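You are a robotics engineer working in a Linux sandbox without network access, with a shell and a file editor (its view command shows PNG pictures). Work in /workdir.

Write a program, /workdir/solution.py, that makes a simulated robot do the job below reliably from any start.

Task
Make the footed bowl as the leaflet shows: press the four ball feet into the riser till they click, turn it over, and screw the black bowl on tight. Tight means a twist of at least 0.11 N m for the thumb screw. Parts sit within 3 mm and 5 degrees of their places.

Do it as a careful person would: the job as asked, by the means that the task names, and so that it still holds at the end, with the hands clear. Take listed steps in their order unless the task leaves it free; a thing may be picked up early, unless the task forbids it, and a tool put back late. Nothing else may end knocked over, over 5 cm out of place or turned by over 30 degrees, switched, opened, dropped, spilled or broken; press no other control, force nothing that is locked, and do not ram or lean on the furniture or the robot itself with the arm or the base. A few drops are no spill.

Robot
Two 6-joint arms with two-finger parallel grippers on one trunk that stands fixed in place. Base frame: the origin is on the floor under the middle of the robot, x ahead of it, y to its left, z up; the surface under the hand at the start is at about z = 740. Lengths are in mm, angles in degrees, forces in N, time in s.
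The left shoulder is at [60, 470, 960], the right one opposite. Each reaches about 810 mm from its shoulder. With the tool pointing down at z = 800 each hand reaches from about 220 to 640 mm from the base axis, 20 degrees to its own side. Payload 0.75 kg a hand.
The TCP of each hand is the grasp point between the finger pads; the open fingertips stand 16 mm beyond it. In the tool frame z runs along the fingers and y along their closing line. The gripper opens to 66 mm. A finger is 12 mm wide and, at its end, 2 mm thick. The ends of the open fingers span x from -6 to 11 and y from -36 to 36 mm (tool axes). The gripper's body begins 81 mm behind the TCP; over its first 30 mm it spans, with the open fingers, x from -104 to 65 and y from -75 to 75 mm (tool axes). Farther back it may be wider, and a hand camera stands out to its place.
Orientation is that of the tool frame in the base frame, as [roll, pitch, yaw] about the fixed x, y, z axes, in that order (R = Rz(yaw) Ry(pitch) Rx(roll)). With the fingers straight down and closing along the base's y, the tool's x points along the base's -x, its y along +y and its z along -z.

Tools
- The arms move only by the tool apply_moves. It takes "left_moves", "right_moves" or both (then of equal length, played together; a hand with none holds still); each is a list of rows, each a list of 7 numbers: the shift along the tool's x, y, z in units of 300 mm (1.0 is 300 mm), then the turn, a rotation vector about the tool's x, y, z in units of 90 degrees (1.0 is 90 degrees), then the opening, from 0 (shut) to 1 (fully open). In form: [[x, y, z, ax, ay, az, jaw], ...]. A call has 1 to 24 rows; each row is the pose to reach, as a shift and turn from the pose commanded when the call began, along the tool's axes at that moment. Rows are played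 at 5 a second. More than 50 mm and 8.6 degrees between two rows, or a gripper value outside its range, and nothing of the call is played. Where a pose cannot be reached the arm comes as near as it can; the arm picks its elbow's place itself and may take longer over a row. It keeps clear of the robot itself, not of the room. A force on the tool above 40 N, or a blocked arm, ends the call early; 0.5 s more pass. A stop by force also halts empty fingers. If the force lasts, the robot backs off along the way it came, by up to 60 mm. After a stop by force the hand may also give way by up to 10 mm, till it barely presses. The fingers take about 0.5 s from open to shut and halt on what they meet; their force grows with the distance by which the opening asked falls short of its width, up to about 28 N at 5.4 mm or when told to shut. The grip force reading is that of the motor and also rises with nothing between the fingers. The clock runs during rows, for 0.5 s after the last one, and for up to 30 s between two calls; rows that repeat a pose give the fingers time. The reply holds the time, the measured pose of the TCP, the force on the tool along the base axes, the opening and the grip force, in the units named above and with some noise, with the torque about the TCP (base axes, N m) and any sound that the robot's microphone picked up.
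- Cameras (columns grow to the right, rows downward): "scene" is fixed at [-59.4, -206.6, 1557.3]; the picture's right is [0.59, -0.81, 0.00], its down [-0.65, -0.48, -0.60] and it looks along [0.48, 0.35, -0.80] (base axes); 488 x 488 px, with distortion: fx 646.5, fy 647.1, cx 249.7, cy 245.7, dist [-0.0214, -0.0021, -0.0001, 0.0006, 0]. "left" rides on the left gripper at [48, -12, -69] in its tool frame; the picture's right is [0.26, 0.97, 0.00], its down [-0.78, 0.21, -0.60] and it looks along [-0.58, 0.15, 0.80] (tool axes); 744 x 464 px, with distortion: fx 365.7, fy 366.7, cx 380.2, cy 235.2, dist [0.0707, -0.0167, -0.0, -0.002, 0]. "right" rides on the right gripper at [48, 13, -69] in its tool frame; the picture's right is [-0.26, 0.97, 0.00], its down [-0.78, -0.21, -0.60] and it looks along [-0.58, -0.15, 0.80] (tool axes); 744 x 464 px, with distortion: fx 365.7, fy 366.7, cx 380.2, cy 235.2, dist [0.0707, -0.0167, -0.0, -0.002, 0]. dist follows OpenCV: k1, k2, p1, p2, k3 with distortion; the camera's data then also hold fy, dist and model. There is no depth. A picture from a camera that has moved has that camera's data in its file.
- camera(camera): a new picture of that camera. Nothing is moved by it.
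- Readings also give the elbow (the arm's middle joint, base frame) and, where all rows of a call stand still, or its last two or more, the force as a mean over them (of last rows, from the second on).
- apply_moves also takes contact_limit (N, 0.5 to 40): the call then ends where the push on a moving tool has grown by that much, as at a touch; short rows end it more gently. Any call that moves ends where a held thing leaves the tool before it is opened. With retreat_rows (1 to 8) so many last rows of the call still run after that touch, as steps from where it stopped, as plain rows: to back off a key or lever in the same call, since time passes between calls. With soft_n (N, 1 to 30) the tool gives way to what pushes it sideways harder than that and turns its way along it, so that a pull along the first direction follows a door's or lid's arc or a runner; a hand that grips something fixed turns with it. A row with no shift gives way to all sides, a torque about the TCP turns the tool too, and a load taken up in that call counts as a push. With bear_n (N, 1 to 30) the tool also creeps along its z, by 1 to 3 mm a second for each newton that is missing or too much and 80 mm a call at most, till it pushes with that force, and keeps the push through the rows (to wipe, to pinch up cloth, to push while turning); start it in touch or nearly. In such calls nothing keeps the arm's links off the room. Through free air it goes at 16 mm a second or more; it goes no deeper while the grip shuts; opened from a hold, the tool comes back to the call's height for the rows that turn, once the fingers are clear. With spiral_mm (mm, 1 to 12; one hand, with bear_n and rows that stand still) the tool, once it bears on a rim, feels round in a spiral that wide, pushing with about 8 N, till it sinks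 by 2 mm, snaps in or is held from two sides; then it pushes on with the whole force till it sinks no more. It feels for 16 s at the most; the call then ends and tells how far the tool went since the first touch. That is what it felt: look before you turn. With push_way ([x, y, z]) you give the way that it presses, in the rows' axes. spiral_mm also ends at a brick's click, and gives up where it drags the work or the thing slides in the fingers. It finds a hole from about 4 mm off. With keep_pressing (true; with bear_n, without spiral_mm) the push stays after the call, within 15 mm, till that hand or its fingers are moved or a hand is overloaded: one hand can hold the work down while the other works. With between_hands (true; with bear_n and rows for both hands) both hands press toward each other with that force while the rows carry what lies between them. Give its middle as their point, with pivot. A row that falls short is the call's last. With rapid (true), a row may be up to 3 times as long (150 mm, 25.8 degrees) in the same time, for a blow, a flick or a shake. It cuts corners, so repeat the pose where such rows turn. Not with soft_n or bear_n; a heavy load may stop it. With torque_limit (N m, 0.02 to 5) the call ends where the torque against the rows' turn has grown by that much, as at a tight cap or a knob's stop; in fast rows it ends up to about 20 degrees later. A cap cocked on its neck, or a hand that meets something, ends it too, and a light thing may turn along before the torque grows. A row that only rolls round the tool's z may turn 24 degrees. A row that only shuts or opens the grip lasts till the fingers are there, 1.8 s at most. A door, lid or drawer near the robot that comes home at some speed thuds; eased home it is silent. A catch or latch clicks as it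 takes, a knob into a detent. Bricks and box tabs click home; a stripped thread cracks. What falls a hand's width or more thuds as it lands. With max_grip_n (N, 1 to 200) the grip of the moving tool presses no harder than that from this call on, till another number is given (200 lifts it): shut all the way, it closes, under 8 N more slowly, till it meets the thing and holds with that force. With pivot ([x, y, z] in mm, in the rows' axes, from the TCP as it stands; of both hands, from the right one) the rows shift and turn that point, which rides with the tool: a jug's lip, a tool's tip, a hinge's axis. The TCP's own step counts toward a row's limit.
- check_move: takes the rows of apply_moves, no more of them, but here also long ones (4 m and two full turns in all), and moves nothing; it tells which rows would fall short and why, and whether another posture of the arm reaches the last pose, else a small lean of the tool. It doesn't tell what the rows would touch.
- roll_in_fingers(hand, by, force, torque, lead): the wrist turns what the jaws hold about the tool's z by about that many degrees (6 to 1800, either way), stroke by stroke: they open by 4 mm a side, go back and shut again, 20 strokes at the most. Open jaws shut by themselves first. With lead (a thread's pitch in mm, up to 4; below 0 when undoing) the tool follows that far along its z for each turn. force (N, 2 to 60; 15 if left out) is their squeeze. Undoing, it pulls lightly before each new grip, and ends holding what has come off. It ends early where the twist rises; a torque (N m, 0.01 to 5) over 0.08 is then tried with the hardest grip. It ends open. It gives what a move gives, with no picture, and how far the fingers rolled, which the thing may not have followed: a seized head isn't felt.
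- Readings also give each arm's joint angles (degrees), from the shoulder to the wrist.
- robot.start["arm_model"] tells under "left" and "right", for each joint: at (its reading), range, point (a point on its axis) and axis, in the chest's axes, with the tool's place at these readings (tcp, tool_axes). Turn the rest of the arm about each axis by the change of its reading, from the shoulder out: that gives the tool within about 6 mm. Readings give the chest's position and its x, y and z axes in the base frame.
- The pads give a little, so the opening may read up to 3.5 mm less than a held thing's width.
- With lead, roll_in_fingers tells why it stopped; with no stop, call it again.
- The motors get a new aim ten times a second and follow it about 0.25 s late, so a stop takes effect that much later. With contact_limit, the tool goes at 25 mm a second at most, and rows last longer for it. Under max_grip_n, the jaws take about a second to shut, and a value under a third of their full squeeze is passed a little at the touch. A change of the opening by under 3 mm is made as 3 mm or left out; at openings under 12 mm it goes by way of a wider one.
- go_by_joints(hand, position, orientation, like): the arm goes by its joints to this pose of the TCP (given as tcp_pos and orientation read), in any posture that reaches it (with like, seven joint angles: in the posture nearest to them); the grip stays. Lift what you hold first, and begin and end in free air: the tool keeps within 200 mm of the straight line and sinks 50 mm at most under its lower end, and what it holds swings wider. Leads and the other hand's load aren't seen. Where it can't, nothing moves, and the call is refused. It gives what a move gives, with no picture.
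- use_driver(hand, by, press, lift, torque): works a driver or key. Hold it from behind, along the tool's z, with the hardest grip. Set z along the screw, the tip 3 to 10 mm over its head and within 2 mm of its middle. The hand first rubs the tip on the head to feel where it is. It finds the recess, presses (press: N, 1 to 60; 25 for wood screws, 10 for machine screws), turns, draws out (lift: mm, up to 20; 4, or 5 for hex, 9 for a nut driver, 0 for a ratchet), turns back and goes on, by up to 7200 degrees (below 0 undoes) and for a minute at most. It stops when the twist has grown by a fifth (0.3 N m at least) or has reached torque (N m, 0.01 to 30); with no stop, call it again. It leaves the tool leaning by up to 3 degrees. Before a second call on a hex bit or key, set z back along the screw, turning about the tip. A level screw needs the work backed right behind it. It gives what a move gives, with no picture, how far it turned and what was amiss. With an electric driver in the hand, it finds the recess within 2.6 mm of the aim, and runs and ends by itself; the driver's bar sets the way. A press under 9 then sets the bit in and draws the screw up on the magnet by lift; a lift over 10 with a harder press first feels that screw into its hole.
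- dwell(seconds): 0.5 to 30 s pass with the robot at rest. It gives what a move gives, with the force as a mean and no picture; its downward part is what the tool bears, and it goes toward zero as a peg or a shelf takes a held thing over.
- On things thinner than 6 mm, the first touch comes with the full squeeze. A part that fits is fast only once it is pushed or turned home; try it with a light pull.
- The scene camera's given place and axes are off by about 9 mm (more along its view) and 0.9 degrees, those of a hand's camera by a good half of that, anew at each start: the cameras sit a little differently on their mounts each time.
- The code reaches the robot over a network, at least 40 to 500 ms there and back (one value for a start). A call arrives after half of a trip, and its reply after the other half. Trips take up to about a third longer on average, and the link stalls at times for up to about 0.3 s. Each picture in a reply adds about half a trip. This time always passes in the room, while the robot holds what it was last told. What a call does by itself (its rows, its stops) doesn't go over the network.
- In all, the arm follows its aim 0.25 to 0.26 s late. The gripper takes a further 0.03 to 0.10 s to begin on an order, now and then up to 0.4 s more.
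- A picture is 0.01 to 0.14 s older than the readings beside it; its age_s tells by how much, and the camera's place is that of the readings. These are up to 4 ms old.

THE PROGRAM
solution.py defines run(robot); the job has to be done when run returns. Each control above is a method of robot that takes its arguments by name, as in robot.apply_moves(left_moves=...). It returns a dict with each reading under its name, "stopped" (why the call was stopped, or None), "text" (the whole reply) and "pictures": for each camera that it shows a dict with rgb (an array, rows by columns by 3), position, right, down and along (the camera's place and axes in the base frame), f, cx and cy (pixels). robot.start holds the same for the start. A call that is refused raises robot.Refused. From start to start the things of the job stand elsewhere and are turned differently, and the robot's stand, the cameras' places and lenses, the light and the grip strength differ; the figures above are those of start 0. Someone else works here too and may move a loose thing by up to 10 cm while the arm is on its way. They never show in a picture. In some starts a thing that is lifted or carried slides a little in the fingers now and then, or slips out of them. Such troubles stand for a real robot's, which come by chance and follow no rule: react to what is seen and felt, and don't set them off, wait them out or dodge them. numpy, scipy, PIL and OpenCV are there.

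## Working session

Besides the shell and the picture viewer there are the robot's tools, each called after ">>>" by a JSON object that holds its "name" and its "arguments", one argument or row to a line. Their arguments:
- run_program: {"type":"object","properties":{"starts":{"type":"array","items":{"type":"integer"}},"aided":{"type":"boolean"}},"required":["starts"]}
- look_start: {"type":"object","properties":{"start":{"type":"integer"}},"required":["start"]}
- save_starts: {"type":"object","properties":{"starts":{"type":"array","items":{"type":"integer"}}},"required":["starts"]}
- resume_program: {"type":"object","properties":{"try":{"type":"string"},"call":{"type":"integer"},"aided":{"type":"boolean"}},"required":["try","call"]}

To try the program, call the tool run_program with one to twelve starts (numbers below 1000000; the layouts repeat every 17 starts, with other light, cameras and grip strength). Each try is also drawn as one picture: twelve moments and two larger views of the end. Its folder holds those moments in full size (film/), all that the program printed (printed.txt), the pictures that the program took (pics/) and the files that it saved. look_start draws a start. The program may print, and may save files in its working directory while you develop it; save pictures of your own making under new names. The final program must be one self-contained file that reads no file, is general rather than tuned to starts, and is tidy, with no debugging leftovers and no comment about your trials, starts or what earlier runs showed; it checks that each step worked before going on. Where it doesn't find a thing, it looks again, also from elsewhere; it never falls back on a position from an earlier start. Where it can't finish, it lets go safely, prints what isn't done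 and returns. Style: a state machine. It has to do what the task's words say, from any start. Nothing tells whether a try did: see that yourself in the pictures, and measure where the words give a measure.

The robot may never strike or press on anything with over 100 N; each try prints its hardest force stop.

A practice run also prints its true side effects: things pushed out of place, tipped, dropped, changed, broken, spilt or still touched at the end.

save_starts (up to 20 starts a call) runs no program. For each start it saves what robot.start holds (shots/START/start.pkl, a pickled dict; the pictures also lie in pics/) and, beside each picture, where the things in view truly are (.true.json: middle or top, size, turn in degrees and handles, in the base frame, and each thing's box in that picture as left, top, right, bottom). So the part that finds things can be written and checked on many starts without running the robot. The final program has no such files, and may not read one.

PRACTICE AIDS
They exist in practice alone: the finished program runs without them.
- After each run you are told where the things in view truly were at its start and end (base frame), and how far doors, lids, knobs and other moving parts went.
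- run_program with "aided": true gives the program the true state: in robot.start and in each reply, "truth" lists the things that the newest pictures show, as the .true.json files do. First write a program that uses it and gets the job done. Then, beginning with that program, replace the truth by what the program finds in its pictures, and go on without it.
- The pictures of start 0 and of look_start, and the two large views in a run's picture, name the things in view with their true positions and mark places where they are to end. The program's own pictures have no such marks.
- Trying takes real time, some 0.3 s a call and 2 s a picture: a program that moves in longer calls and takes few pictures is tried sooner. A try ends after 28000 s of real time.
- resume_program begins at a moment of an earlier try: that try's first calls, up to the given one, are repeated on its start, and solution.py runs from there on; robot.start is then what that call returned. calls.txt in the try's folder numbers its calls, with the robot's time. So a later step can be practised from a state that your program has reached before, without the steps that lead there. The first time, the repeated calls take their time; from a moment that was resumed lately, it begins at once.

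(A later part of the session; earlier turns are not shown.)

```bash
cd /workdir; ls; ls parts dev; wc -l parts/* dev/*.py; df -h . | tail -1
```

```text
dev
parts
pics
runs
shots
solution.py
start0
tmp
dev:
__pycache__
build.py
cam.py
common.py
core.py
ed.py
f1.py
f2.py
f3.py
f4.py
harness.py
kin.py
mont.py
rig.py
show.py
steps.py
t1.py
t2.py
t3.py
tail.py
truecam.py
v1.py
v2.py
v3.py
v4.py
v5.py

parts:
10_base.py
20_view.py
30_things.py
32_riser.py
34_bowl.py
40_arm.py
50_room.py
60_job.py
   190 parts/10_base.py
   220 parts/20_view.py
   137 parts/30_things.py
   105 parts/32_riser.py
    15 parts/34_bowl.py
   268 parts/40_arm.py
   197 parts/50_room.py
   576 parts/60_job.py
     9 dev/build.py
    25 dev/cam.py
    41 dev/common.py
  1708 dev/core.py
    14 dev/ed.py
    40 dev/f1.py
    21 dev/f2.py
    33 dev/f3.py
    14 dev/f4.py
    87 dev/harness.py
    49 dev/kin.py
    10 dev/mont.py
    54 dev/rig.py
    11 dev/show.py
    15 dev/steps.py
    54 dev/t1.py
    76 dev/t2.py
    17 dev/t3.py
    36 dev/tail.py
    61 dev/truecam.py
    21 dev/v1.py
    34 dev/v2.py
    23 dev/v3.py
    29 dev/v4.py
    23 dev/v5.py
  4213 total
/dev/vda        252G  4.2G   77G   6% /
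```

```bash
cd /workdir; cat parts/10_base.py parts/20_view.py
```

```text
"""Build the footed bowl: feet into the riser, riser turned over, bowl screwed on.

Lengths are in mm and angles in degrees.  The hand cameras are calibrated on the
grid of the cutting mat and on the fingertips while the job runs, and every
grasp and fit is aimed by a fresh picture.
"""
import copy
from dataclasses import dataclass
from enum import Enum, auto

import cv2
import numpy as np
from scipy import ndimage
from scipy.optimize import least_squares
from scipy.spatial.transform import Rotation

# ---------------------------------------------------------------- dimensions

TABLE_Z = 740.0
MAT_Z = 749.0
GRID_PITCH = 20.0
BALL_R = 12.1
PIN_R = 4.0
PIN_END = 21.7                  # from the ball's middle to the end of its pin
RISER_R = 55.0
RISER_H = 18.0
RISER_CHAMFER = 1.0
SOCKET_RING = 38.0
SOCKET_R = 4.4
BORE_R = 3.4
SEATED = 11.0                   # from the riser's face to the middle of a fitted ball
STANDING_TOP = MAT_Z + BALL_R + SEATED + RISER_H
BOWL_R = 68.0
BOWL_H = 50.0
HEAD_R = 13.0
HEAD_H = 14.0
SCREW_TOP = 787.0               # of its head, in its holder

SHOULDER = {"left": np.array([60.0, 470.0, 960.0]), "right": np.array([60.0, -470.0, 960.0])}
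HANDED = {"left": -1.0, "right": 1.0}
UPPER_ARM = np.array([60.0, 0.0, 300.0])
FOREARM = 299.7
HAND = 199.7
JOINT_LOW = np.array([-170.0, -100.0, 32.0, -170.0, -100.0, -170.0])
JOINT_HIGH = np.array([170.0, 66.0, 172.0, 170.0, 121.0, 170.0])
FULL_OPEN = 66.0
UP = np.array([0.0, 0.0, 1.0])


class Setback(Exception):
    """A step did not work; it may be tried again."""


# ------------------------------------------------------------------ geometry

def rot_x(angle):
    c, s = np.cos(np.radians(angle)), np.sin(np.radians(angle))
    return np.array([[1, 0, 0], [0, c, -s], [0, s, c]])


def rot_y(angle):
    c, s = np.cos(np.radians(angle)), np.sin(np.radians(angle))
    return np.array([[c, 0, s], [0, 1, 0], [-s, 0, c]])


def rot_z(angle):
    c, s = np.cos(np.radians(angle)), np.sin(np.radians(angle))
    return np.array([[c, -s, 0], [s, c, 0], [0, 0, 1]])


def turn(vector):
    """The rotation matrix of a rotation vector."""
    return cv2.Rodrigues(np.radians(np.asarray(vector, float)))[0]


def turn_of(matrix):
    """The rotation vector of a rotation matrix."""
    return Rotation.from_matrix(matrix).as_rotvec(degrees=True)


def length(v):
    return np.linalg.norm(v, axis=-1)


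def span(a, b):
    """The level distance between points."""
    return length((a - b)[..., :2])


def unit(v):
    v = np.asarray(v, float)
    return v / np.maximum(length(v), 1e-12)[..., None]


def angle_between(a, b):
    return np.degrees(np.arccos(np.clip(np.sum(unit(a) * unit(b), -1), -1, 1)))


def swing(a, b):
    """The smallest rotation that takes direction a to direction b."""
    return turn(unit(np.cross(a, b)) * angle_between(a, b))


def bearing(v):
    return np.degrees(np.arctan2(v[1], v[0]))


def level(heading):
    """The level unit vector(s) with that heading."""
    a = np.radians(heading)
    return np.stack([np.cos(a), np.sin(a), np.zeros_like(a)], -1)


def at_height(point, z):
    return np.array([point[0], point[1], z], float)


def across(axis):
    """Two unit vectors at right angles to an axis and to each other."""
    u = unit(np.cross(axis, [1.0, 0, 0] if abs(axis[0]) < 0.8 else [0, 1.0, 0]))
    return u, np.cross(axis, u)


def ring(axis, count):
    """Unit vectors evenly spread round an axis."""
    u, v = across(unit(axis))
    a = np.arange(count)[:, None] * 2 * np.pi / count
    return np.cos(a) * u + np.sin(a) * v


def tool_axes(heading, lean=0.0, roll=0.0):
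    """Fingers down, leaning toward the heading; with no roll the camera is on the low side."""
    return rot_z(heading) @ rot_y(180 - lean) @ rot_z(roll)


# ---------------------------------------------------------------- kinematics

def linkage(side, q):
    """TCP, tool axes, elbow and wrist for six joint angles."""
    s = HANDED[side]
    waist = rot_z(s * q[0])
    elbow = SHOULDER[side] + waist @ rot_y(q[1]) @ UPPER_ARM
    fore = waist @ rot_y(q[1] + q[2] - 90)
    wrist = elbow + FOREARM * fore[:, 0]
    axes = fore @ rot_x(s * q[3]) @ rot_y(q[4]) @ rot_x(s * q[5]) @ rot_y(90)
    return wrist + HAND * axes[:, 2], axes, elbow, wrist


def jacobian(side, q):
    """Shift (mm) and turn (degrees) of the TCP for a degree of each joint."""
    s = HANDED[side]
    tcp, axes, elbow, wrist = linkage(side, q)
    waist = rot_z(s * q[0])
    fore = waist @ rot_y(q[1] + q[2] - 90) @ rot_x(s * q[3])
    hinges = np.array([s * UP, waist[:, 1], waist[:, 1], s * fore[:, 0], fore[:, 1], s * axes[:, 2]])
    points = np.array([SHOULDER[side], SHOULDER[side], elbow, wrist, wrist, wrist])
    return np.vstack([np.radians(np.cross(hinges, tcp - points).T), hinges.T])


def postures(side, tcp, axes):
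    """The elbow-up joint angles, wrist bent either way, that reach a pose."""
    s = HANDED[side]
    wrist = tcp - HAND * axes[:, 2] - SHOULDER[side]
    upper, far = length(UPPER_ARM), length(wrist)
    if not 60 < far < upper + FOREARM:
        return []
    offset = np.degrees(np.arctan2(UPPER_ARM[0], UPPER_ARM[2]))
    lift = np.arccos((upper ** 2 + far ** 2 - FOREARM ** 2) / (2 * upper * far))
    fold = np.arccos((upper ** 2 + FOREARM ** 2 - far ** 2) / (2 * upper * FOREARM))
    heading = bearing(wrist)
    q2 = np.degrees(np.arctan2(length(wrist[:2]), wrist[2]) - lift) - offset
    q3 = 180 - np.degrees(fold) + offset
    m = (rot_z(heading) @ rot_y(q2 + q3 - 90)).T @ axes @ rot_y(-90)
    return [np.array([s * heading, q2, q3,
                      s * np.degrees(np.arctan2(b * m[1, 0], -b * m[2, 0])),
                      b * np.degrees(np.arccos(np.clip(m[0, 0], -1, 1))),
                      s * np.degrees(np.arctan2(b * m[0, 1], b * m[0, 2]))]) for b in (1, -1)]


def joints_at(side, tcp, axes, near):
    """The joint angles of a pose that lies close to that of the angles `near`."""
    weight = np.array([1, 1, 1, 3, 3, 3.0])
    q = np.array(near, float)
    for _ in range(3):
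        p, r = linkage(side, q)[:2]
        miss = np.r_[tcp - p, turn_of(axes @ r.T)] * weight
        j = jacobian(side, q) * weight[:, None]
        q += np.linalg.solve(j.T @ j + 0.01 * np.eye(6), j.T @ miss)
    return q


# ------------------------------------------------------------------ pictures

class View:
    """A picture together with the place and the lens of its camera."""

    def __init__(self, picture):
        self.rgb = np.asarray(picture["rgb"], np.float32)
        self.pos = np.array(picture["position"], float)
        u, _, vt = np.linalg.svd(np.array([picture["right"], picture["down"], picture["along"]], float).T)
        self.axes = u @ vt
        self.lens = np.array([[picture["f"], 0, picture["cx"]],
                              [0, picture.get("fy", picture["f"]), picture["cy"]], [0, 0, 1.0]])
        self.dist = np.array(picture.get("dist", np.zeros(5)), float)
        self.soft = cv2.GaussianBlur(self.rgb, (0, 0), 1.0)
        self.light = cv2.GaussianBlur(255 * (self.rgb / 255) ** 2.2, (0, 0), 1.0)
        self.fingers = np.zeros(self.rgb.shape[:2], bool)

    def project(self, points):
        c = (np.asarray(points, float) - self.pos) @ self.axes
        depth = np.maximum(c[..., 2], 1e-3)
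        x, y = np.clip(c[..., 0] / depth, -1.7, 1.7), np.clip(c[..., 1] / depth, -1.7, 1.7)
        r = x * x + y * y
        k1, k2, p1, p2, k3 = self.dist
        gain = 1 + r * (k1 + r * (k2 + r * k3))
        u = x * gain + 2 * p1 * x * y + p2 * (r + 2 * x * x)
        v = y * gain + p1 * (r + 2 * y * y) + 2 * p2 * x * y
        return np.stack([self.lens[0, 0] * u + self.lens[0, 2], self.lens[1, 1] * v + self.lens[1, 2]], -1)

    def rays(self, pixels):
        pixels = np.asarray(pixels, float)
        flat = cv2.undistortPoints(pixels.reshape(-1, 1, 2), self.lens, self.dist).reshape(pixels.shape)
        return unit(np.concatenate([flat, np.ones_like(flat[..., :1])], -1)) @ self.axes.T

    def on_level(self, pixels, z):
        """Where the pixels' rays meet the level plane at height z."""
        d = self.rays(pixels)
        return self.pos + d * ((z - self.pos[2]) / np.minimum(d[..., 2], -1e-3))[..., None]

    def pixels_per_mm(self, point):
        return self.lens[0, 0] / max((point - self.pos) @ self.axes[:, 2], 1.0)

    def inside(self, pixels, margin=2):
        h, w = self.rgb.shape[:2]
        u, v = pixels[..., 0], pixels[..., 1]
        return (u >= margin) & (u <= w - 1 - margin) & (v >= margin) & (v <= h - 1 - margin)

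    def shows(self, pixels, margin=2):
        """Which pixels lie in the picture and off the hand's own fingers."""
        return self.inside(pixels, margin) & (sample(self.fingers.astype(np.float32), pixels) < 0.5)


def sample(image, pixels):
    """Bilinear values of an image at an array of (column, row) places."""
    flat = np.asarray(pixels, float).reshape(-1, 2)
    planes = image[..., None] if image.ndim == 2 else image
    values = [ndimage.map_coordinates(planes[..., k], flat[:, ::-1].T, order=1, mode="nearest")
              for k in range(planes.shape[2])]
    return np.stack(values, -1).reshape(np.shape(pixels)[:-1] + image.shape[2:])


def seek_edges(image, pixels, normals, reach):
    """Along each normal, the steepest rise of a grey image or change of a colour one, and its size."""
    steps = np.arange(-reach - 0.5, reach + 0.6, 0.5)
    profile = sample(image, pixels[:, None] + steps[:, None] * normals[:, None])
    slope = profile[:, 2:] - profile[:, :-2]
    if image.ndim == 3:
        slope = length(slope)
    best = np.clip(slope.argmax(1), 1, slope.shape[1] - 2)
    rows = np.arange(len(best))
    a, b, c = (slope[rows, best + k] for k in (-1, 0, 1))
    shift = steps[best + 1] + 0.25 * np.clip((a - c) / np.minimum(a - 2 * b + c, -1e-6), -2, 2)
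    return pixels + shift[:, None] * normals, np.where(b >= np.maximum(a, c), b, 0.0)


def mat_mask(view):
    red, green, blue = np.moveaxis(cv2.GaussianBlur(view.rgb, (0, 0), 2.0), -1, 0)
    return (green > 1.1 * red) & (green > 45) & (green > blue) & (blue > 0.65 * green)


# ------------------------------------------------------------ the mat's grid

def grid_lines(view):
    """Points on the mat's pale lines: their rays, the normals of the lines' planes, weights."""
    grey = np.log(view.rgb.mean(2) + 5)
    gx, gy, xx, xy, yy = (ndimage.gaussian_filter(grey, 1.6, order=o)
                          for o in ((0, 1), (1, 0), (0, 2), (1, 1), (2, 0)))
    mat = ndimage.binary_erosion(mat_mask(view) & ~view.fingers, iterations=6)
    if mat.sum() < 3000:
        return None
    spread = np.hypot((xx - yy) / 2, xy)
    ridge, along = spread - (xx + yy) / 2, spread + (xx + yy) / 2
    tilt = 0.5 * np.arctan2(2 * xy, xx - yy) + np.pi / 2
    nx, ny = np.cos(tilt), np.sin(tilt)
    off = (gx * nx + gy * ny) / np.maximum(ridge, 1e-9)
    floor = max(0.0015, 3.5 * np.median(np.abs(xx[mat])))
    rows, cols = np.nonzero(mat & (ridge > floor) & (np.abs(along) < 0.45 * ridge) & (np.abs(off) < 0.6))
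    if len(rows) < 150:
        return None
    keep = slice(None, None, len(rows) // 3000 + 1)
    at = rows[keep], cols[keep]
    pixels = np.c_[at[1] + off[at] * nx[at], at[0] + off[at] * ny[at]]
    rays = view.rays(pixels)
    planes = unit(np.cross(rays, view.rays(pixels + np.c_[-ny[at], nx[at]])))
    weight = np.minimum(ridge[at], np.percentile(ridge[at], 70))
    steep = rays[:, 2] < -0.3
    if steep.sum() < 150:
        return None
    return rays[steep] @ view.axes, planes[steep] @ view.axes, weight[steep] / weight[steep].mean()


def grid_heading(view, lines):
    """The heading of the mat's lines, within 45 degrees of straight ahead."""
    _, planes, weight = lines
    normal = planes @ view.axes.T
    return np.degrees(np.angle(np.sum(weight * np.exp(4j * np.arctan2(-normal[:, 0], normal[:, 1]))))) / 4


def fit_grid(lines, pos, axes, spread):
    """Correct a camera's pose in the grid's frame, given with its covariance.

    Returns the correction (shift, turn) and the covariance left, or None.
    """
    rays, planes, weight = lines
    prior = np.linalg.inv(spread)
    twist = np.zeros(3)
    for scale in (0.15, 0.1, 0.07, 0.05, 0.04, 0.04):
        normal = planes @ (turn(twist) @ axes).T
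        runs = (np.abs(normal[:, 1]) < np.abs(normal[:, 0])).astype(int)
        miss = normal[np.arange(len(runs)), runs]
        j = np.radians(np.cross(normal, np.eye(3)[runs]))
        w = weight / (1 + (miss / scale) ** 2) ** 2 / 0.15 ** 2
        hold = np.linalg.inv(spread[3:, 3:])
        twist -= np.linalg.solve(j.T @ (j * w[:, None]) + hold, j.T @ (w * miss) + hold @ twist)
    straight = np.abs(miss) < 0.15
    if straight.sum() < 120:
        return None
    rays, weight, fixed = rays[straight], weight[straight], 1 - runs[straight]
    rows = np.arange(len(rays))

    d = rays @ (turn(twist) @ axes).T
    slope = d[rows, fixed] / -d[:, 2]
    band = 3 * np.sqrt(spread[2, 2]) + 1
    heights = pos[2] + np.arange(-band, band, 0.25)
    waves = weight * np.exp(2j * np.pi * (pos[fixed] + heights[:, None] * slope) / GRID_PITCH)
    sums = np.stack([waves[:, fixed == k].sum(1) for k in (0, 1)], 1)
    best = np.abs(sums).sum(1).argmax()
    if np.abs(sums[best]).sum() < 0.45 * weight.sum():
        return None
    x = np.r_[-np.angle(sums[best]) * GRID_PITCH / (2 * np.pi), heights[best] - pos[2], twist]

    for scale in (4, 3, 2, 1.5, 1, 1, 0.8, 0.8):
        d = rays @ (turn(x[3:]) @ axes).T
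        height = pos[2] + x[2]
        slope = d[rows, fixed] / -d[:, 2]
        miss = (pos[fixed] + x[fixed] + height * slope + GRID_PITCH / 2) % GRID_PITCH - GRID_PITCH / 2
        pull = height * (np.eye(3)[fixed] + slope[:, None] * UP) / -d[:, 2:]
        pixel = length(pull) / 366
        j = np.c_[fixed == 0, fixed == 1, slope, np.radians(np.cross(d, pull))] / pixel[:, None]
        miss = miss / pixel
        w = weight / (1 + (miss / scale) ** 2) ** 2 / 3.0 ** 2
        known = j.T @ (j * w[:, None]) + prior
        x -= np.linalg.solve(known, j.T @ (w * miss) + prior @ x)
    if np.average(np.abs(miss) < 1.2, weights=weight) < 0.5 or x @ prior @ x > 80:
        return None
    return x, np.linalg.inv(known)


# ---------------------------------------------------------------- fingertips

def fingertip_edges(width):
    """Points on the outline of both fingertips as the hand camera sees it, and the outline's way."""
    points, ways = [], []
    for s in (-1, 1):
        corner = np.array([-1.2, s * width / 2, 16])
        for run, steps, sense in (([10, 0, 0], np.linspace(0.15, 0.8, 8), -s),
                                  ([-7.95, s * 2.2, -22], np.linspace(0.06, 0.8, 10), s)):
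            points.append(corner + np.outer(steps, run))
            ways.append(np.tile(sense * unit(run), (len(steps), 1)))
    return np.vstack(points), np.vstack(ways)


def fit_fingertips(view, tcp, axes, width):
    """How far the camera sits from its assumed place on the hand (tool axes), or None."""
    points, ways = fingertip_edges(width)

    def outline(shift):
        return view.project(tcp + (points - shift[..., None, :]) @ axes.T)

    way = unit(view.project(tcp + (points + ways) @ axes.T) - outline(np.zeros(3)))
    normals = np.c_[-way[:, 1], way[:, 0]]
    bright = view.soft.max(2)
    side, deep = np.arange(-10, 10.1, 1.25), np.arange(-20, 20.1, 2.0)
    shifts = np.stack(np.meshgrid(side, side, deep), -1).reshape(-1, 3) @ (axes.T @ view.axes).T
    pixels, grey = outline(shifts), np.log(bright + 10)
    contrast = np.clip(sample(grey, pixels + 4 * normals) - sample(grey, pixels - 4 * normals), -0.7, 0.7)
    shift = shifts[contrast.mean(1).argmax()]
    for reach in (7, 4, 3):
        edges, size = seek_edges(bright, outline(shift), normals, reach)
        fit = least_squares(lambda s: np.sum((outline(s) - edges) * normals, 1) * (size > 6),
                            shift, loss="cauchy", f_scale=0.7)
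        shift = fit.x
    agree = ((np.abs(fit.fun) < 1.2) & (size > 6)).reshape(2, -1).mean(1)
    return shift if agree.min() > 0.8 else None


FINGER_SHAPE = np.array([[9.3, -0.3, 16.5], [-1.8, -0.3, 16.5], [9.3, 2, 16.5], [-10, 1.7, -6], [19, 14, -22],
                         [-24, 5, -42], [27, 3, -45], [26, 22, -42]])
KNUCKLE_SHAPE = np.array([[x, y, z] for x, z in ((30, -42), (30, -62), (-24, -42)) for y in (0, 28)])


def finger_mask(view, tcp, axes, width):
    """The pixels that the hand's own fingers cover."""
    mask = np.zeros(view.rgb.shape[:2], np.uint8)
    for s in (-1, 1):
        for shape in (FINGER_SHAPE, KNUCKLE_SHAPE):
            corners = view.project(tcp + ((shape + [0, width / 2, 0]) * [1, s, 1]) @ axes.T)
            cv2.fillConvexPoly(mask, cv2.convexHull(corners.astype(np.int32)), 1)
    return mask.astype(bool)
```

```bash
cd /workdir; cat parts/40_arm.py
```

```text
# ---------------------------------------------------------------------- arms

class Calibration:
    """A Kalman filter for the errors between an arm's readings and its true pose."""

    JOINTS, TILT, MOUNT, AIM = slice(0, 5), slice(5, 7), slice(7, 10), slice(10, 13)
    HEADING, ORIGIN, LIFT, LOCAL = 13, slice(14, 16), 16, slice(17, 23)
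    LOCAL_SIZE = np.array([0.6, 0.6, 0.6, 0.12, 0.12, 0.12])

    def __init__(self, side, mount, aim):
        self.side, self.mount, self.aim = side, mount, aim
        self.x = np.zeros(23)
        self.spread = np.diag(np.r_[0.7, 0.7, 3, 3, 3, 0.5, 0.5, 5, 5, 5, 0.5, 0.5, 0.5,
                                    3, 30, 30, 3, self.LOCAL_SIZE] ** 2)
        self.grid_fits = 0
        self.finger_fits = 0
        self.settled = False
        self.last = None

    def frame(self, x):
        """The rotation and shift from the arm's own frame to that of the mat's grid."""
        root, pivot, back = SHOULDER[self.side], np.array([400.0, 0, 0]), rot_z(-x[self.HEADING])
        rotation = back @ turn([*x[self.TILT], 0])
        return rotation, pivot + back @ (root - pivot) - rotation @ root + [*-x[self.ORIGIN], x[self.LIFT]]

    def tool(self, q, x=None):
        """The true TCP and tool axes at these joint readings."""
        x = self.x if x is None else x
        tcp, axes = linkage(self.side, q + np.r_[0, x[self.JOINTS]])[:2]
        (rotation, shift), local = self.frame(x), x[self.LOCAL]
        return rotation @ tcp + shift + local[:3], turn(local[3:]) @ rotation @ axes

    def camera(self, q, x=None):
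        x = self.x if x is None else x
        tcp, axes = self.tool(q, x)
        axes = axes @ turn(x[self.AIM])
        return tcp + axes @ (self.mount + x[self.MOUNT]), axes @ self.aim

    def postures(self, tcp, axes):
        """The joint readings within the joints' ranges at which the tool truly has this pose."""
        (rotation, shift), local = self.frame(self.x), self.x[self.LOCAL]
        found = postures(self.side, rotation.T @ (tcp - shift - local[:3]), rotation.T @ turn(local[3:]).T @ axes)
        found = [q - np.r_[0, self.x[self.JOINTS]] for q in found]
        return [q for q in found if np.all(q > JOINT_LOW) and np.all(q < JOINT_HIGH)]

    def learn(self, slopes, change, left):
        """Take in that quantities with these slopes changed so, and have this covariance left."""
        before = slopes @ self.spread @ slopes.T
        gain = self.spread @ slopes.T @ np.linalg.inv(before)
        self.x = self.x + gain @ change
        self.spread = self.spread - gain @ (before - left) @ gain.T

    def fade(self, q):
        """Errors that belong to one posture fade as the arm leaves it."""
        keep = np.ones(len(self.x))
        keep[self.LOCAL] = 0.9 * np.exp(-length(q - (q if self.last is None else self.last)) / 40)
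        self.x = self.x * keep
        self.spread = self.spread * np.outer(keep, keep)
        self.spread[self.LOCAL, self.LOCAL] += np.diag((1 - keep[self.LOCAL] ** 2) * self.LOCAL_SIZE ** 2)
        self.last = q

    def see_fingers(self, view, q, width):
        view.pos, view.axes = self.camera(q)
        tcp, axes = self.tool(q)
        shift = fit_fingertips(view, tcp, axes, width)
        if shift is None:
            return
        slopes = np.eye(len(self.x))[self.MOUNT]
        before = slopes @ self.spread @ slopes.T
        if shift @ np.linalg.solve(before + np.eye(3), shift) < 25:
            left = np.linalg.inv(np.linalg.inv(before) + np.eye(3) / 0.6 ** 2)
            self.learn(slopes, left @ shift / 0.6 ** 2, left)
            self.finger_fits += 1

    def see_grid(self, view, q):
        view.pos, view.axes = self.camera(q)
        lines = grid_lines(view)
        if lines is None or (self.grid_fits == 0 and len(lines[0]) < 600):
            return False
        if self.grid_fits == 0:
            self.x[self.HEADING] += grid_heading(view, lines)
        pos, axes = self.camera(q)
        slopes = np.zeros((6, len(self.x)))
        for k, step in enumerate(0.05 * np.eye(len(self.x))):
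            p, r = self.camera(q, self.x + step)
            slopes[:, k] = np.r_[p - pos, turn_of(r @ axes.T)] / 0.05
        if not self.settled:
            self.spread[self.ORIGIN, self.ORIGIN] += 30.0 ** 2 * np.eye(2)
        fit = fit_grid(lines, pos - MAT_Z * UP, axes, slopes @ self.spread @ slopes.T)
        if fit is None:
            return False
        self.learn(slopes, *fit)
        for _ in range(2):
            p, r = self.camera(q)
            rest = np.r_[pos + fit[0][:3] - p, turn_of(turn(fit[0][3:]) @ axes @ r.T)]
            self.learn(slopes, rest, slopes @ self.spread @ slopes.T)
        self.grid_fits += 1
        return True


class Arm:
    """One arm: its readings, its camera, and moves that allow for sag and friction."""

    HEAVY_POINT = np.array([-6.0, 0, -123])
    SAG = np.array([0, 2.89, 1.45, 11.1, 6.2, 108])               # degrees for each metre of its lever
    STIFFNESS = np.array([1.35, 4.6, 4.0, 1.15, 1.6, 0.5])        # N m for each degree
    FRICTION = np.array([0.35, -0.05, 0.31, 0.08, 0.1, 0.33])     # degrees
    LOAD_FRICTION = np.array([0, 0.54, 0.2, 0, 0, 0])

    def __init__(self, robot, side, readings):
        self.robot, self.side, self.readings = robot, side, readings
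        view = View(robot.start["pictures"][side])
        tcp, axes = self.read_pose()
        self.cal = Calibration(side, axes.T @ (view.pos - tcp), axes.T @ view.axes)
        self.aimed = self.q - self.sag(self.q)
        self.goal, self.way = self.q, np.zeros(6)
        self.opening = min(self.width, FULL_OPEN)
        self.astray, self.clicked = False, False

    def reading(self, name):
        return np.array(self.readings[self.side + "_" + name], float)

    def read_pose(self):
        roll, pitch, yaw = self.reading("orientation")
        return self.reading("tcp_pos"), rot_z(yaw) @ rot_y(pitch) @ rot_x(roll)

    @property
    def q(self):
        return joints_at(self.side, *self.read_pose(), np.delete(self.reading("joint angles"), 2))

    @property
    def width(self):
        return float(self.reading("width"))

    def pose(self):
        return self.cal.tool(self.q)

    def look(self):
        """A picture from the hand camera, with the camera's true pose."""
        view = View(self.robot.camera(camera=self.side)["pictures"][self.side])
        axes = view.axes @ self.cal.aim.T
        q = joints_at(self.side, view.pos - axes @ self.cal.mount, axes, self.q)
        if self.cal.finger_fits < 4 and self.width > 60:
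            self.cal.see_fingers(view, q, self.width)
        view.q, (view.pos, view.axes) = q, self.cal.camera(q)
        view.fingers = finger_mask(view, *self.cal.tool(q), self.width)
        self.place(view)
        return view

    def place(self, view):
        """Give a picture its camera's true pose, learning from the grid in it."""
        self.cal.fade(view.q)
        view.on_grid = self.cal.see_grid(view, view.q)
        view.pos, view.axes = self.cal.camera(view.q)
        view.tool = self.cal.tool(view.q)

    def slopes(self, q, point):
        """How a point of the tool shifts, in the arm's own frame, for a degree of each joint."""
        j = jacobian(self.side, q)
        return j[:3] + np.radians(np.cross(j[3:].T, linkage(self.side, q)[1] @ point)).T

    def sag(self, q):
        """How far the joints come to rest beyond their command, friction aside."""
        return -np.degrees(self.slopes(q, self.HEAVY_POINT)[2]) / 1000 * self.SAG

    def command_for(self, q, push=0.0, point=np.zeros(3)):
        """The command that brings the joints to q, each moving its present way, while a point presses down."""
        lag = self.sag(q) + push * np.degrees(self.slopes(q, point)[2]) / 1000 / self.STIFFNESS
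        friction = np.maximum(self.FRICTION + self.LOAD_FRICTION * np.abs(lag), 0.08)
        return q - lag + self.way * friction

    def send(self, commands, **options):
        """Play joint commands as rows of tool poses."""
        tcp, axes = linkage(self.side, self.aimed)[:2]
        rows = []
        for command in commands:
            p, r = linkage(self.side, command)[:2]
            rows.append([*(axes.T @ (p - tcp) / 300), *(turn_of(axes.T @ r) / 90), self.opening / FULL_OPEN])
        reply = self.robot.apply_moves(**{self.side + "_moves": np.array(rows).tolist()}, **options)
        self.aimed = commands[-1]
        self.take(reply)

    def take(self, reply):
        self.readings.update(reply)
        self.clicked |= any(line.startswith("heard") and ("snap" in line or "click" in line)
                            for line in reply["text"].splitlines())
        if reply["stopped"]:
            self.astray = True
            raise Setback(reply["stopped"])

    def follow(self, path, pace=30.0, push=0.0):
        """Move through joint angles at `pace` mm a row, easing out at the end, pressing down with `push`."""
        path = np.vstack([self.q, path])
        steps = np.diff(path, axis=0)
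        moves = [jacobian(self.side, q) @ step for q, step in zip(path, steps)]
        cost = [max(length(m[:3]) / pace, length(m[3:]) / min(6.0, pace / 3), np.abs(s).max() / 12, 1e-6)
                for m, s in zip(moves, steps)]
        marks = np.r_[0, np.cumsum(cost)]
        tail = np.array([0.9, 0.35, 0.1, 0.0])
        body = np.linspace(marks[-1], 0.9, max(int(np.ceil(marks[-1] - 0.9)), 0) + 1)[1:-1]
        commands, last = [], path[0]
        for left in np.r_[body, tail[tail < 0.8 * marks[-1]]]:
            q = np.array([np.interp(marks[-1] - left, marks, joint) for joint in path.T])
            moving = np.abs(q - last) > 0.04
            self.way = np.where(moving, np.sign(q - last), self.way)
            last = np.where(moving, q, last)
            commands.append(self.command_for(q, push))
        self.goal = last
        commands = self.spaced(commands + commands[-1:])
        for k in range(0, len(commands), 24):
            self.send(commands[k:k + 24])

    def glide(self, tcp, axes, pace=15.0):
        """Move the tool straight to a pose."""
        self.follow(self.line_to((tcp, axes)), pace)

    def shift(self, by, pace=15.0):
        tcp, axes = self.pose()
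        self.glide(tcp + by, axes, pace)

    def line_to(self, *poses):
        path = line_path(self, self.q, *poses)
        if path is None:
            raise Setback("a pose is out of the arm's reach")
        return path

    def where(self, point):
        """The place of a point that is given in the tool's frame."""
        tcp, axes = self.pose()
        return tcp + axes @ point

    def step(self, q, push=0.0, point=np.zeros(3), rows=1):
        """A small move toward joint angles; only joints with some way to go change their way."""
        self.way = np.where(np.abs(q - self.goal) > 0.03, np.sign(q - self.goal), self.way)
        self.goal = np.where(np.abs(q - self.goal) > 0.03, q, self.goal)
        command = self.command_for(q, push, point)
        self.send(self.spaced([(self.aimed + command) / 2] + [command] * rows))

    def wrist_shift(self, q, point, shift):
        """The turn of the two light wrist joints that shifts a point of the tool sideways."""
        j = (self.cal.frame(self.cal.x)[0] @ self.slopes(q, point))[:2, 3:5]
        return np.r_[0, 0, 0, np.linalg.solve(j.T @ j + 0.1 * np.eye(2), j.T @ shift[:2]), 0]

    def spaced(self, commands):
        """The commands with more put between any two that are too far apart for a row."""
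        out, last = [], self.aimed
        for command in commands:
            (p, r), (p0, r0) = linkage(self.side, command)[:2], linkage(self.side, last)[:2]
            parts = int(max(length(p - p0) / 45, length(turn_of(r @ r0.T)) / 8)) + 1
            out += [last + (command - last) * (k + 1) / parts for k in range(parts)]
            last = command
        return out

    def resync(self):
        """Make the commanded pose known again after a call that moved it by itself."""
        self.way = np.zeros(6)
        command = self.command_for(self.q)
        tcp, axes = linkage(self.side, command)[:2]
        orientation = Rotation.from_matrix(axes).as_euler("xyz", degrees=True)
        self.take(self.robot.go_by_joints(hand=self.side, position=tcp.tolist(), orientation=orientation.tolist(),
                                          like=np.insert(command, 2, 0).tolist()))
        self.aimed, self.astray = command, False

    def grip(self, opening, rows=2, **options):
        self.opening = opening
        self.send([self.aimed] * rows, **options)
```

```bash
cd /workdir; cat parts/50_room.py
```

```text
# ---------------------------------------------------------------------- room

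FINGER_BALLS = np.array([[1, 1, 13.5, 2.5], [6.5, 1, 13.5, 2.5], [-2, 2.5, 3, 3.5], [7, 2.5, 3, 3.5],
                         [-7, 5, -10, 5], [10, 5, -10, 5], [-12, 9, -25, 8], [14, 9, -25, 8], [1, 14, -25, 8],
                         [-14, 14, -45, 12], [16, 14, -45, 12], [-14, 14, -60, 12], [16, 14, -60, 12]])
BODY_BALLS = np.array([[x, y, -81, 13] for x in (-19, 19) for y in np.linspace(-64, 64, 7)]
                      + [[54, y, z, 9] for y in (-17, 0, 17) for z in (-75, -90)]
                      + [[x, y, z, 10] for x in (-107, -88, -69) for y in (-19, 0, 19) for z in (-99, -121)]
                      + [[0, 0, z, 42] for z in (-125, -160, -200)])


class Room:
    """What stands on the table, for keeping clear of it."""

    CELL, CORNER, SHAPE = 2.5, np.array([100.0, -520.0]), (260, 470)
    MAT_WIDTH, LEAFLET_LEAN, LEAFLET_TOP, CLUTTER_TOP = 535.0, 36.0, 1020.0, 768.0
    STAND_FRONT, STAND_TOP, OUTSIDE_TOP = 190.0, 840.0, 810.0

    def __init__(self):
        rows, cols = np.indices(self.SHAPE)
        self.cells = np.dstack([self.CORNER[0] + self.CELL * rows, self.CORNER[1] + self.CELL * cols,
                                np.full(self.SHAPE, MAT_Z)])
        self.bare, self.shown = np.zeros(self.SHAPE, bool), np.zeros(self.SHAPE, bool)
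        self.mat_near, self.mat_middle, self.leaflet_foot = 200.0, 150.0, 540.0
        self.to_clutter = np.zeros(self.SHAPE)
        self.things = {}

    def cells_in(self, views):
        """The cells that some pictures show, and those of them that one shows as bare mat."""
        shown, bare = np.zeros(self.SHAPE, bool), np.zeros(self.SHAPE, bool)
        for view in views:
            pixels = view.project(self.cells)
            here = view.shows(pixels) & (length(self.cells - view.pos) < 2.2 * (view.pos[2] - MAT_Z))
            shown |= here
            bare |= here & (sample(mat_mask(view).astype(np.float32), pixels) > 0.5)
        return shown, bare

    def take_in(self, views):
        shown, bare = self.cells_in(views)
        self.shown |= shown
        self.bare |= bare
        self.update()

    def offset_of(self, views):
        """The shift by whole squares of the grid that lays the edges in these pictures on those seen before."""
        def edges(shown, bare):
            inner = ndimage.binary_erosion(shown, iterations=4)
            return np.array(np.gradient(ndimage.gaussian_filter(bare.astype(float), 1.2))) * inner

        old, new = edges(self.shown, self.bare), edges(*self.cells_in(views))

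        def match(squares):
            moved = np.roll(new, np.multiply(squares, round(GRID_PITCH / self.CELL)), (1, 2))
            return np.prod(np.maximum(np.sum(old * moved, (1, 2)), 1))

        print("match", sorted((-int(match((i, j))), i, j) for i in range(-4, 5) for j in range(-4, 5))[:3])  #dev
        return GRID_PITCH * np.array(max(((i, j) for i in range(-4, 5) for j in range(-4, 5)), key=match))

    def find_mat(self):
        """Place the mat, and the leaflet that stands on it, by the largest patch of cells seen bare."""
        patches = ndimage.label(self.bare)[0]
        mat = patches == np.bincount(patches.ravel(), self.bare.ravel()).argmax()
        xs, ys = self.cells[:, 0, 0], self.cells[0, :, 1]
        window = np.ones(round(self.MAT_WIDTH / self.CELL))
        middle = ys[np.convolve(np.minimum(mat.sum(0), 40), window, "same").argmax()]
        wide = xs[mat[:, np.abs(ys - middle) < 180].sum(1) > 30]
        if not 100 < len(wide) < 200:
            raise Setback("the mat was not made out")
        self.mat_near, self.mat_middle, self.leaflet_foot = wide[0], middle, wide[-1] + self.CELL
        self.update()

    def update(self):
        clutter = (self.inside_mat(self.cells) > 8) & ~ndimage.binary_closing(self.bare)
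        self.to_clutter = ndimage.distance_transform_edt(~clutter) * self.CELL

    def clear_round(self, point, radius):
        self.bare |= span(self.cells, point) < radius
        self.update()

    def inside_mat(self, points):
        """How far points lie inside the mat's near and side edges."""
        return np.minimum(points[..., 0] - self.mat_near, self.MAT_WIDTH / 2 - np.abs(points[..., 1] - self.mat_middle))

    def to_leaflet(self, points):
        x, y, z = np.moveaxis(points, -1, 0)
        lean = np.radians(self.LEAFLET_LEAN)
        face = (self.leaflet_foot - x) * np.cos(lean) + (z - MAT_Z) * np.sin(lean)
        return np.maximum.reduce([face, np.abs(y - self.mat_middle) - 220, z - self.LEAFLET_TOP])

    def hides(self, eye, point):
        """Whether the leaflet stands between an eye and a point."""
        return self.to_leaflet(np.linspace(eye, point, 12)).min() < 0

    def within_work(self, points):
        near = np.minimum(*(span(points, shoulder) for shoulder in SHOULDER.values()))
        return ((points[..., 0] > self.STAND_FRONT) & (np.abs(points[..., 1]) < 520) & (near < 700)
                & (self.to_leaflet(points) > 5))

    def floor(self, point):
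        return MAT_Z if self.inside_mat(point) > 0 else TABLE_Z

    def to_things(self, points, skip=()):
        """The distance of points from everything that stands on the table."""
        index = np.clip(((points[..., :2] - self.CORNER) / self.CELL).round().astype(int), 0, np.array(self.SHAPE) - 1)
        z = points[..., 2]
        gaps = [self.to_leaflet(points) - 6,
                np.maximum(self.MAT_WIDTH / 2 + 150 - np.abs(points[..., 1] - self.mat_middle), z - self.OUTSIDE_TOP),
                np.maximum(self.to_clutter[index[..., 0], index[..., 1]] - 2, z - self.CLUTTER_TOP)]
        for name, (centre, radius, top) in self.things.items():
            if name not in skip:
                gaps.append(np.maximum(span(points, centre) - radius, z - top))
        return np.minimum.reduce(gaps)

    def gap(self, arm, q, opening=None, skip=(), load=None):
        """The least distance of the hand, and of balls that stand for its load, from the room."""
        tcp, axes = arm.cal.tool(q)
        finger = FINGER_BALLS + [0, (arm.width if opening is None else opening) / 2, 0, 0]
        balls = np.vstack([finger, finger * [1, -1, 1, 1], BODY_BALLS] + ([] if load is None else [load]))
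        points = tcp + balls[:, :3] @ axes.T
        floor = points[:, 2] - np.where(self.inside_mat(points) > -3, MAT_Z, TABLE_Z) + 8 * (balls[:, 3] < 4)
        rotation, shift = arm.cal.frame(arm.cal.x)
        stand = np.maximum((points - shift) @ rotation[:, 0] - self.STAND_FRONT, points[:, 2] - self.STAND_TOP)
        return (np.minimum.reduce([self.to_things(points, skip), floor, stand]) - balls[:, 3]).min()


def strain(q):
    """A cost for postures near a joint's limit, the stretched arm or the straight wrist."""
    margin = np.minimum(q - JOINT_LOW, JOINT_HIGH - q)
    return np.sum(np.maximum(1 - margin / 15, 0) ** 2) * 4 + 6 * max(1 - abs(q[4]) / 25, 0) ** 2


def line_path(arm, start, *poses):
    """Joint angles along straight ways from a posture through (TCP, axes) poses, or None."""
    path = [start]
    for tcp, axes in poses:
        p, r = arm.cal.tool(path[-1])
        twist = turn_of(axes @ r.T)
        parts = int(max(length(tcp - p) / 12, length(twist) / 4)) + 1
        for share in np.arange(1, parts + 1) / parts:
            options = arm.cal.postures(p + share * (tcp - p), turn(share * twist) @ r)
            q = min(options, key=lambda o: np.abs(o - path[-1]).max(), default=None)
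            if q is None or np.abs(q - path[-1]).max() > 30:
                return None
            path.append(q)
    return path[1:]


def free_path(room, arm, start, goal, **hand):
    """A way through joint space from one posture to another that keeps clear of the room, or None."""
    ends = room.gap(arm, start, **hand), room.gap(arm, goal, **hand)
    for rise, fold in ((0, 0), (8, 0), (16, 4), (25, 10), (35, 15), (50, 20)):
        lift = np.array([0, -rise, fold, 0, 0, 0])
        corners = [start, *np.clip([start + lift, goal + lift], JOINT_LOW + 1, JOINT_HIGH - 1), goal]
        path = np.vstack([np.linspace(a, b, int(np.abs((b - a) * [1, 1, 1, 0.5, 0.5, 0.5]).max() / 1.5) + 2)[1:]
                          for a, b in zip(corners, corners[1:])])
        from_ends = [np.abs(path - q).max(1) for q in (start, goal)]
        needed = np.minimum.reduce([np.full(len(path), 35.0)] + [g - 2 + 1.5 * d for g, d in zip(ends, from_ends)])
        if all(room.gap(arm, q, **hand) >= need for q, need in zip(path, needed)):
            return list(path)
    return None


@dataclass
class Reach:
    """The tool's axes at a piece of work, and the posture from which the way in to it is free."""
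    cost: float
    axes: np.ndarray
    standoff: np.ndarray
    gap: float


def best_reach(room, arm, point, grip_at, choices, rise=0.0, back=0.0, margin=8.0, **hand):
    """The best of (tool axes, cost) choices for bringing a point of the tool to a place, or None.

    The way in comes along the tool's z for `back` mm, then straight down for `rise` mm.
    """
    now, options = arm.q, []
    for axes, cost in choices:
        tcp = point - axes @ grip_at
        options += [(cost + strain(q) + np.abs(q - now).max() / 400, q, tcp, axes)
                    for q in arm.cal.postures(tcp, axes)]
    best = None
    for cost, q, tcp, axes in sorted(options, key=lambda o: o[0]):
        if best and cost >= best.cost:
            break
        gap = room.gap(arm, q, **hand)
        cost += 3 * max(1 - gap / margin, 0) ** 2
        if gap < 0 or (best and cost >= best.cost):
            continue
        way_out = line_path(arm, q, (tcp + rise * UP, axes), (tcp + rise * UP - back * axes[:, 2], axes))
        if way_out and min(room.gap(arm, w, **hand) for w in way_out) > min(gap, 5) - 1:
            cost += strain(way_out[-1]) / 2
            if not best or cost < best.cost:
                best = Reach(cost, axes, way_out[-1], gap)
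    return best
```

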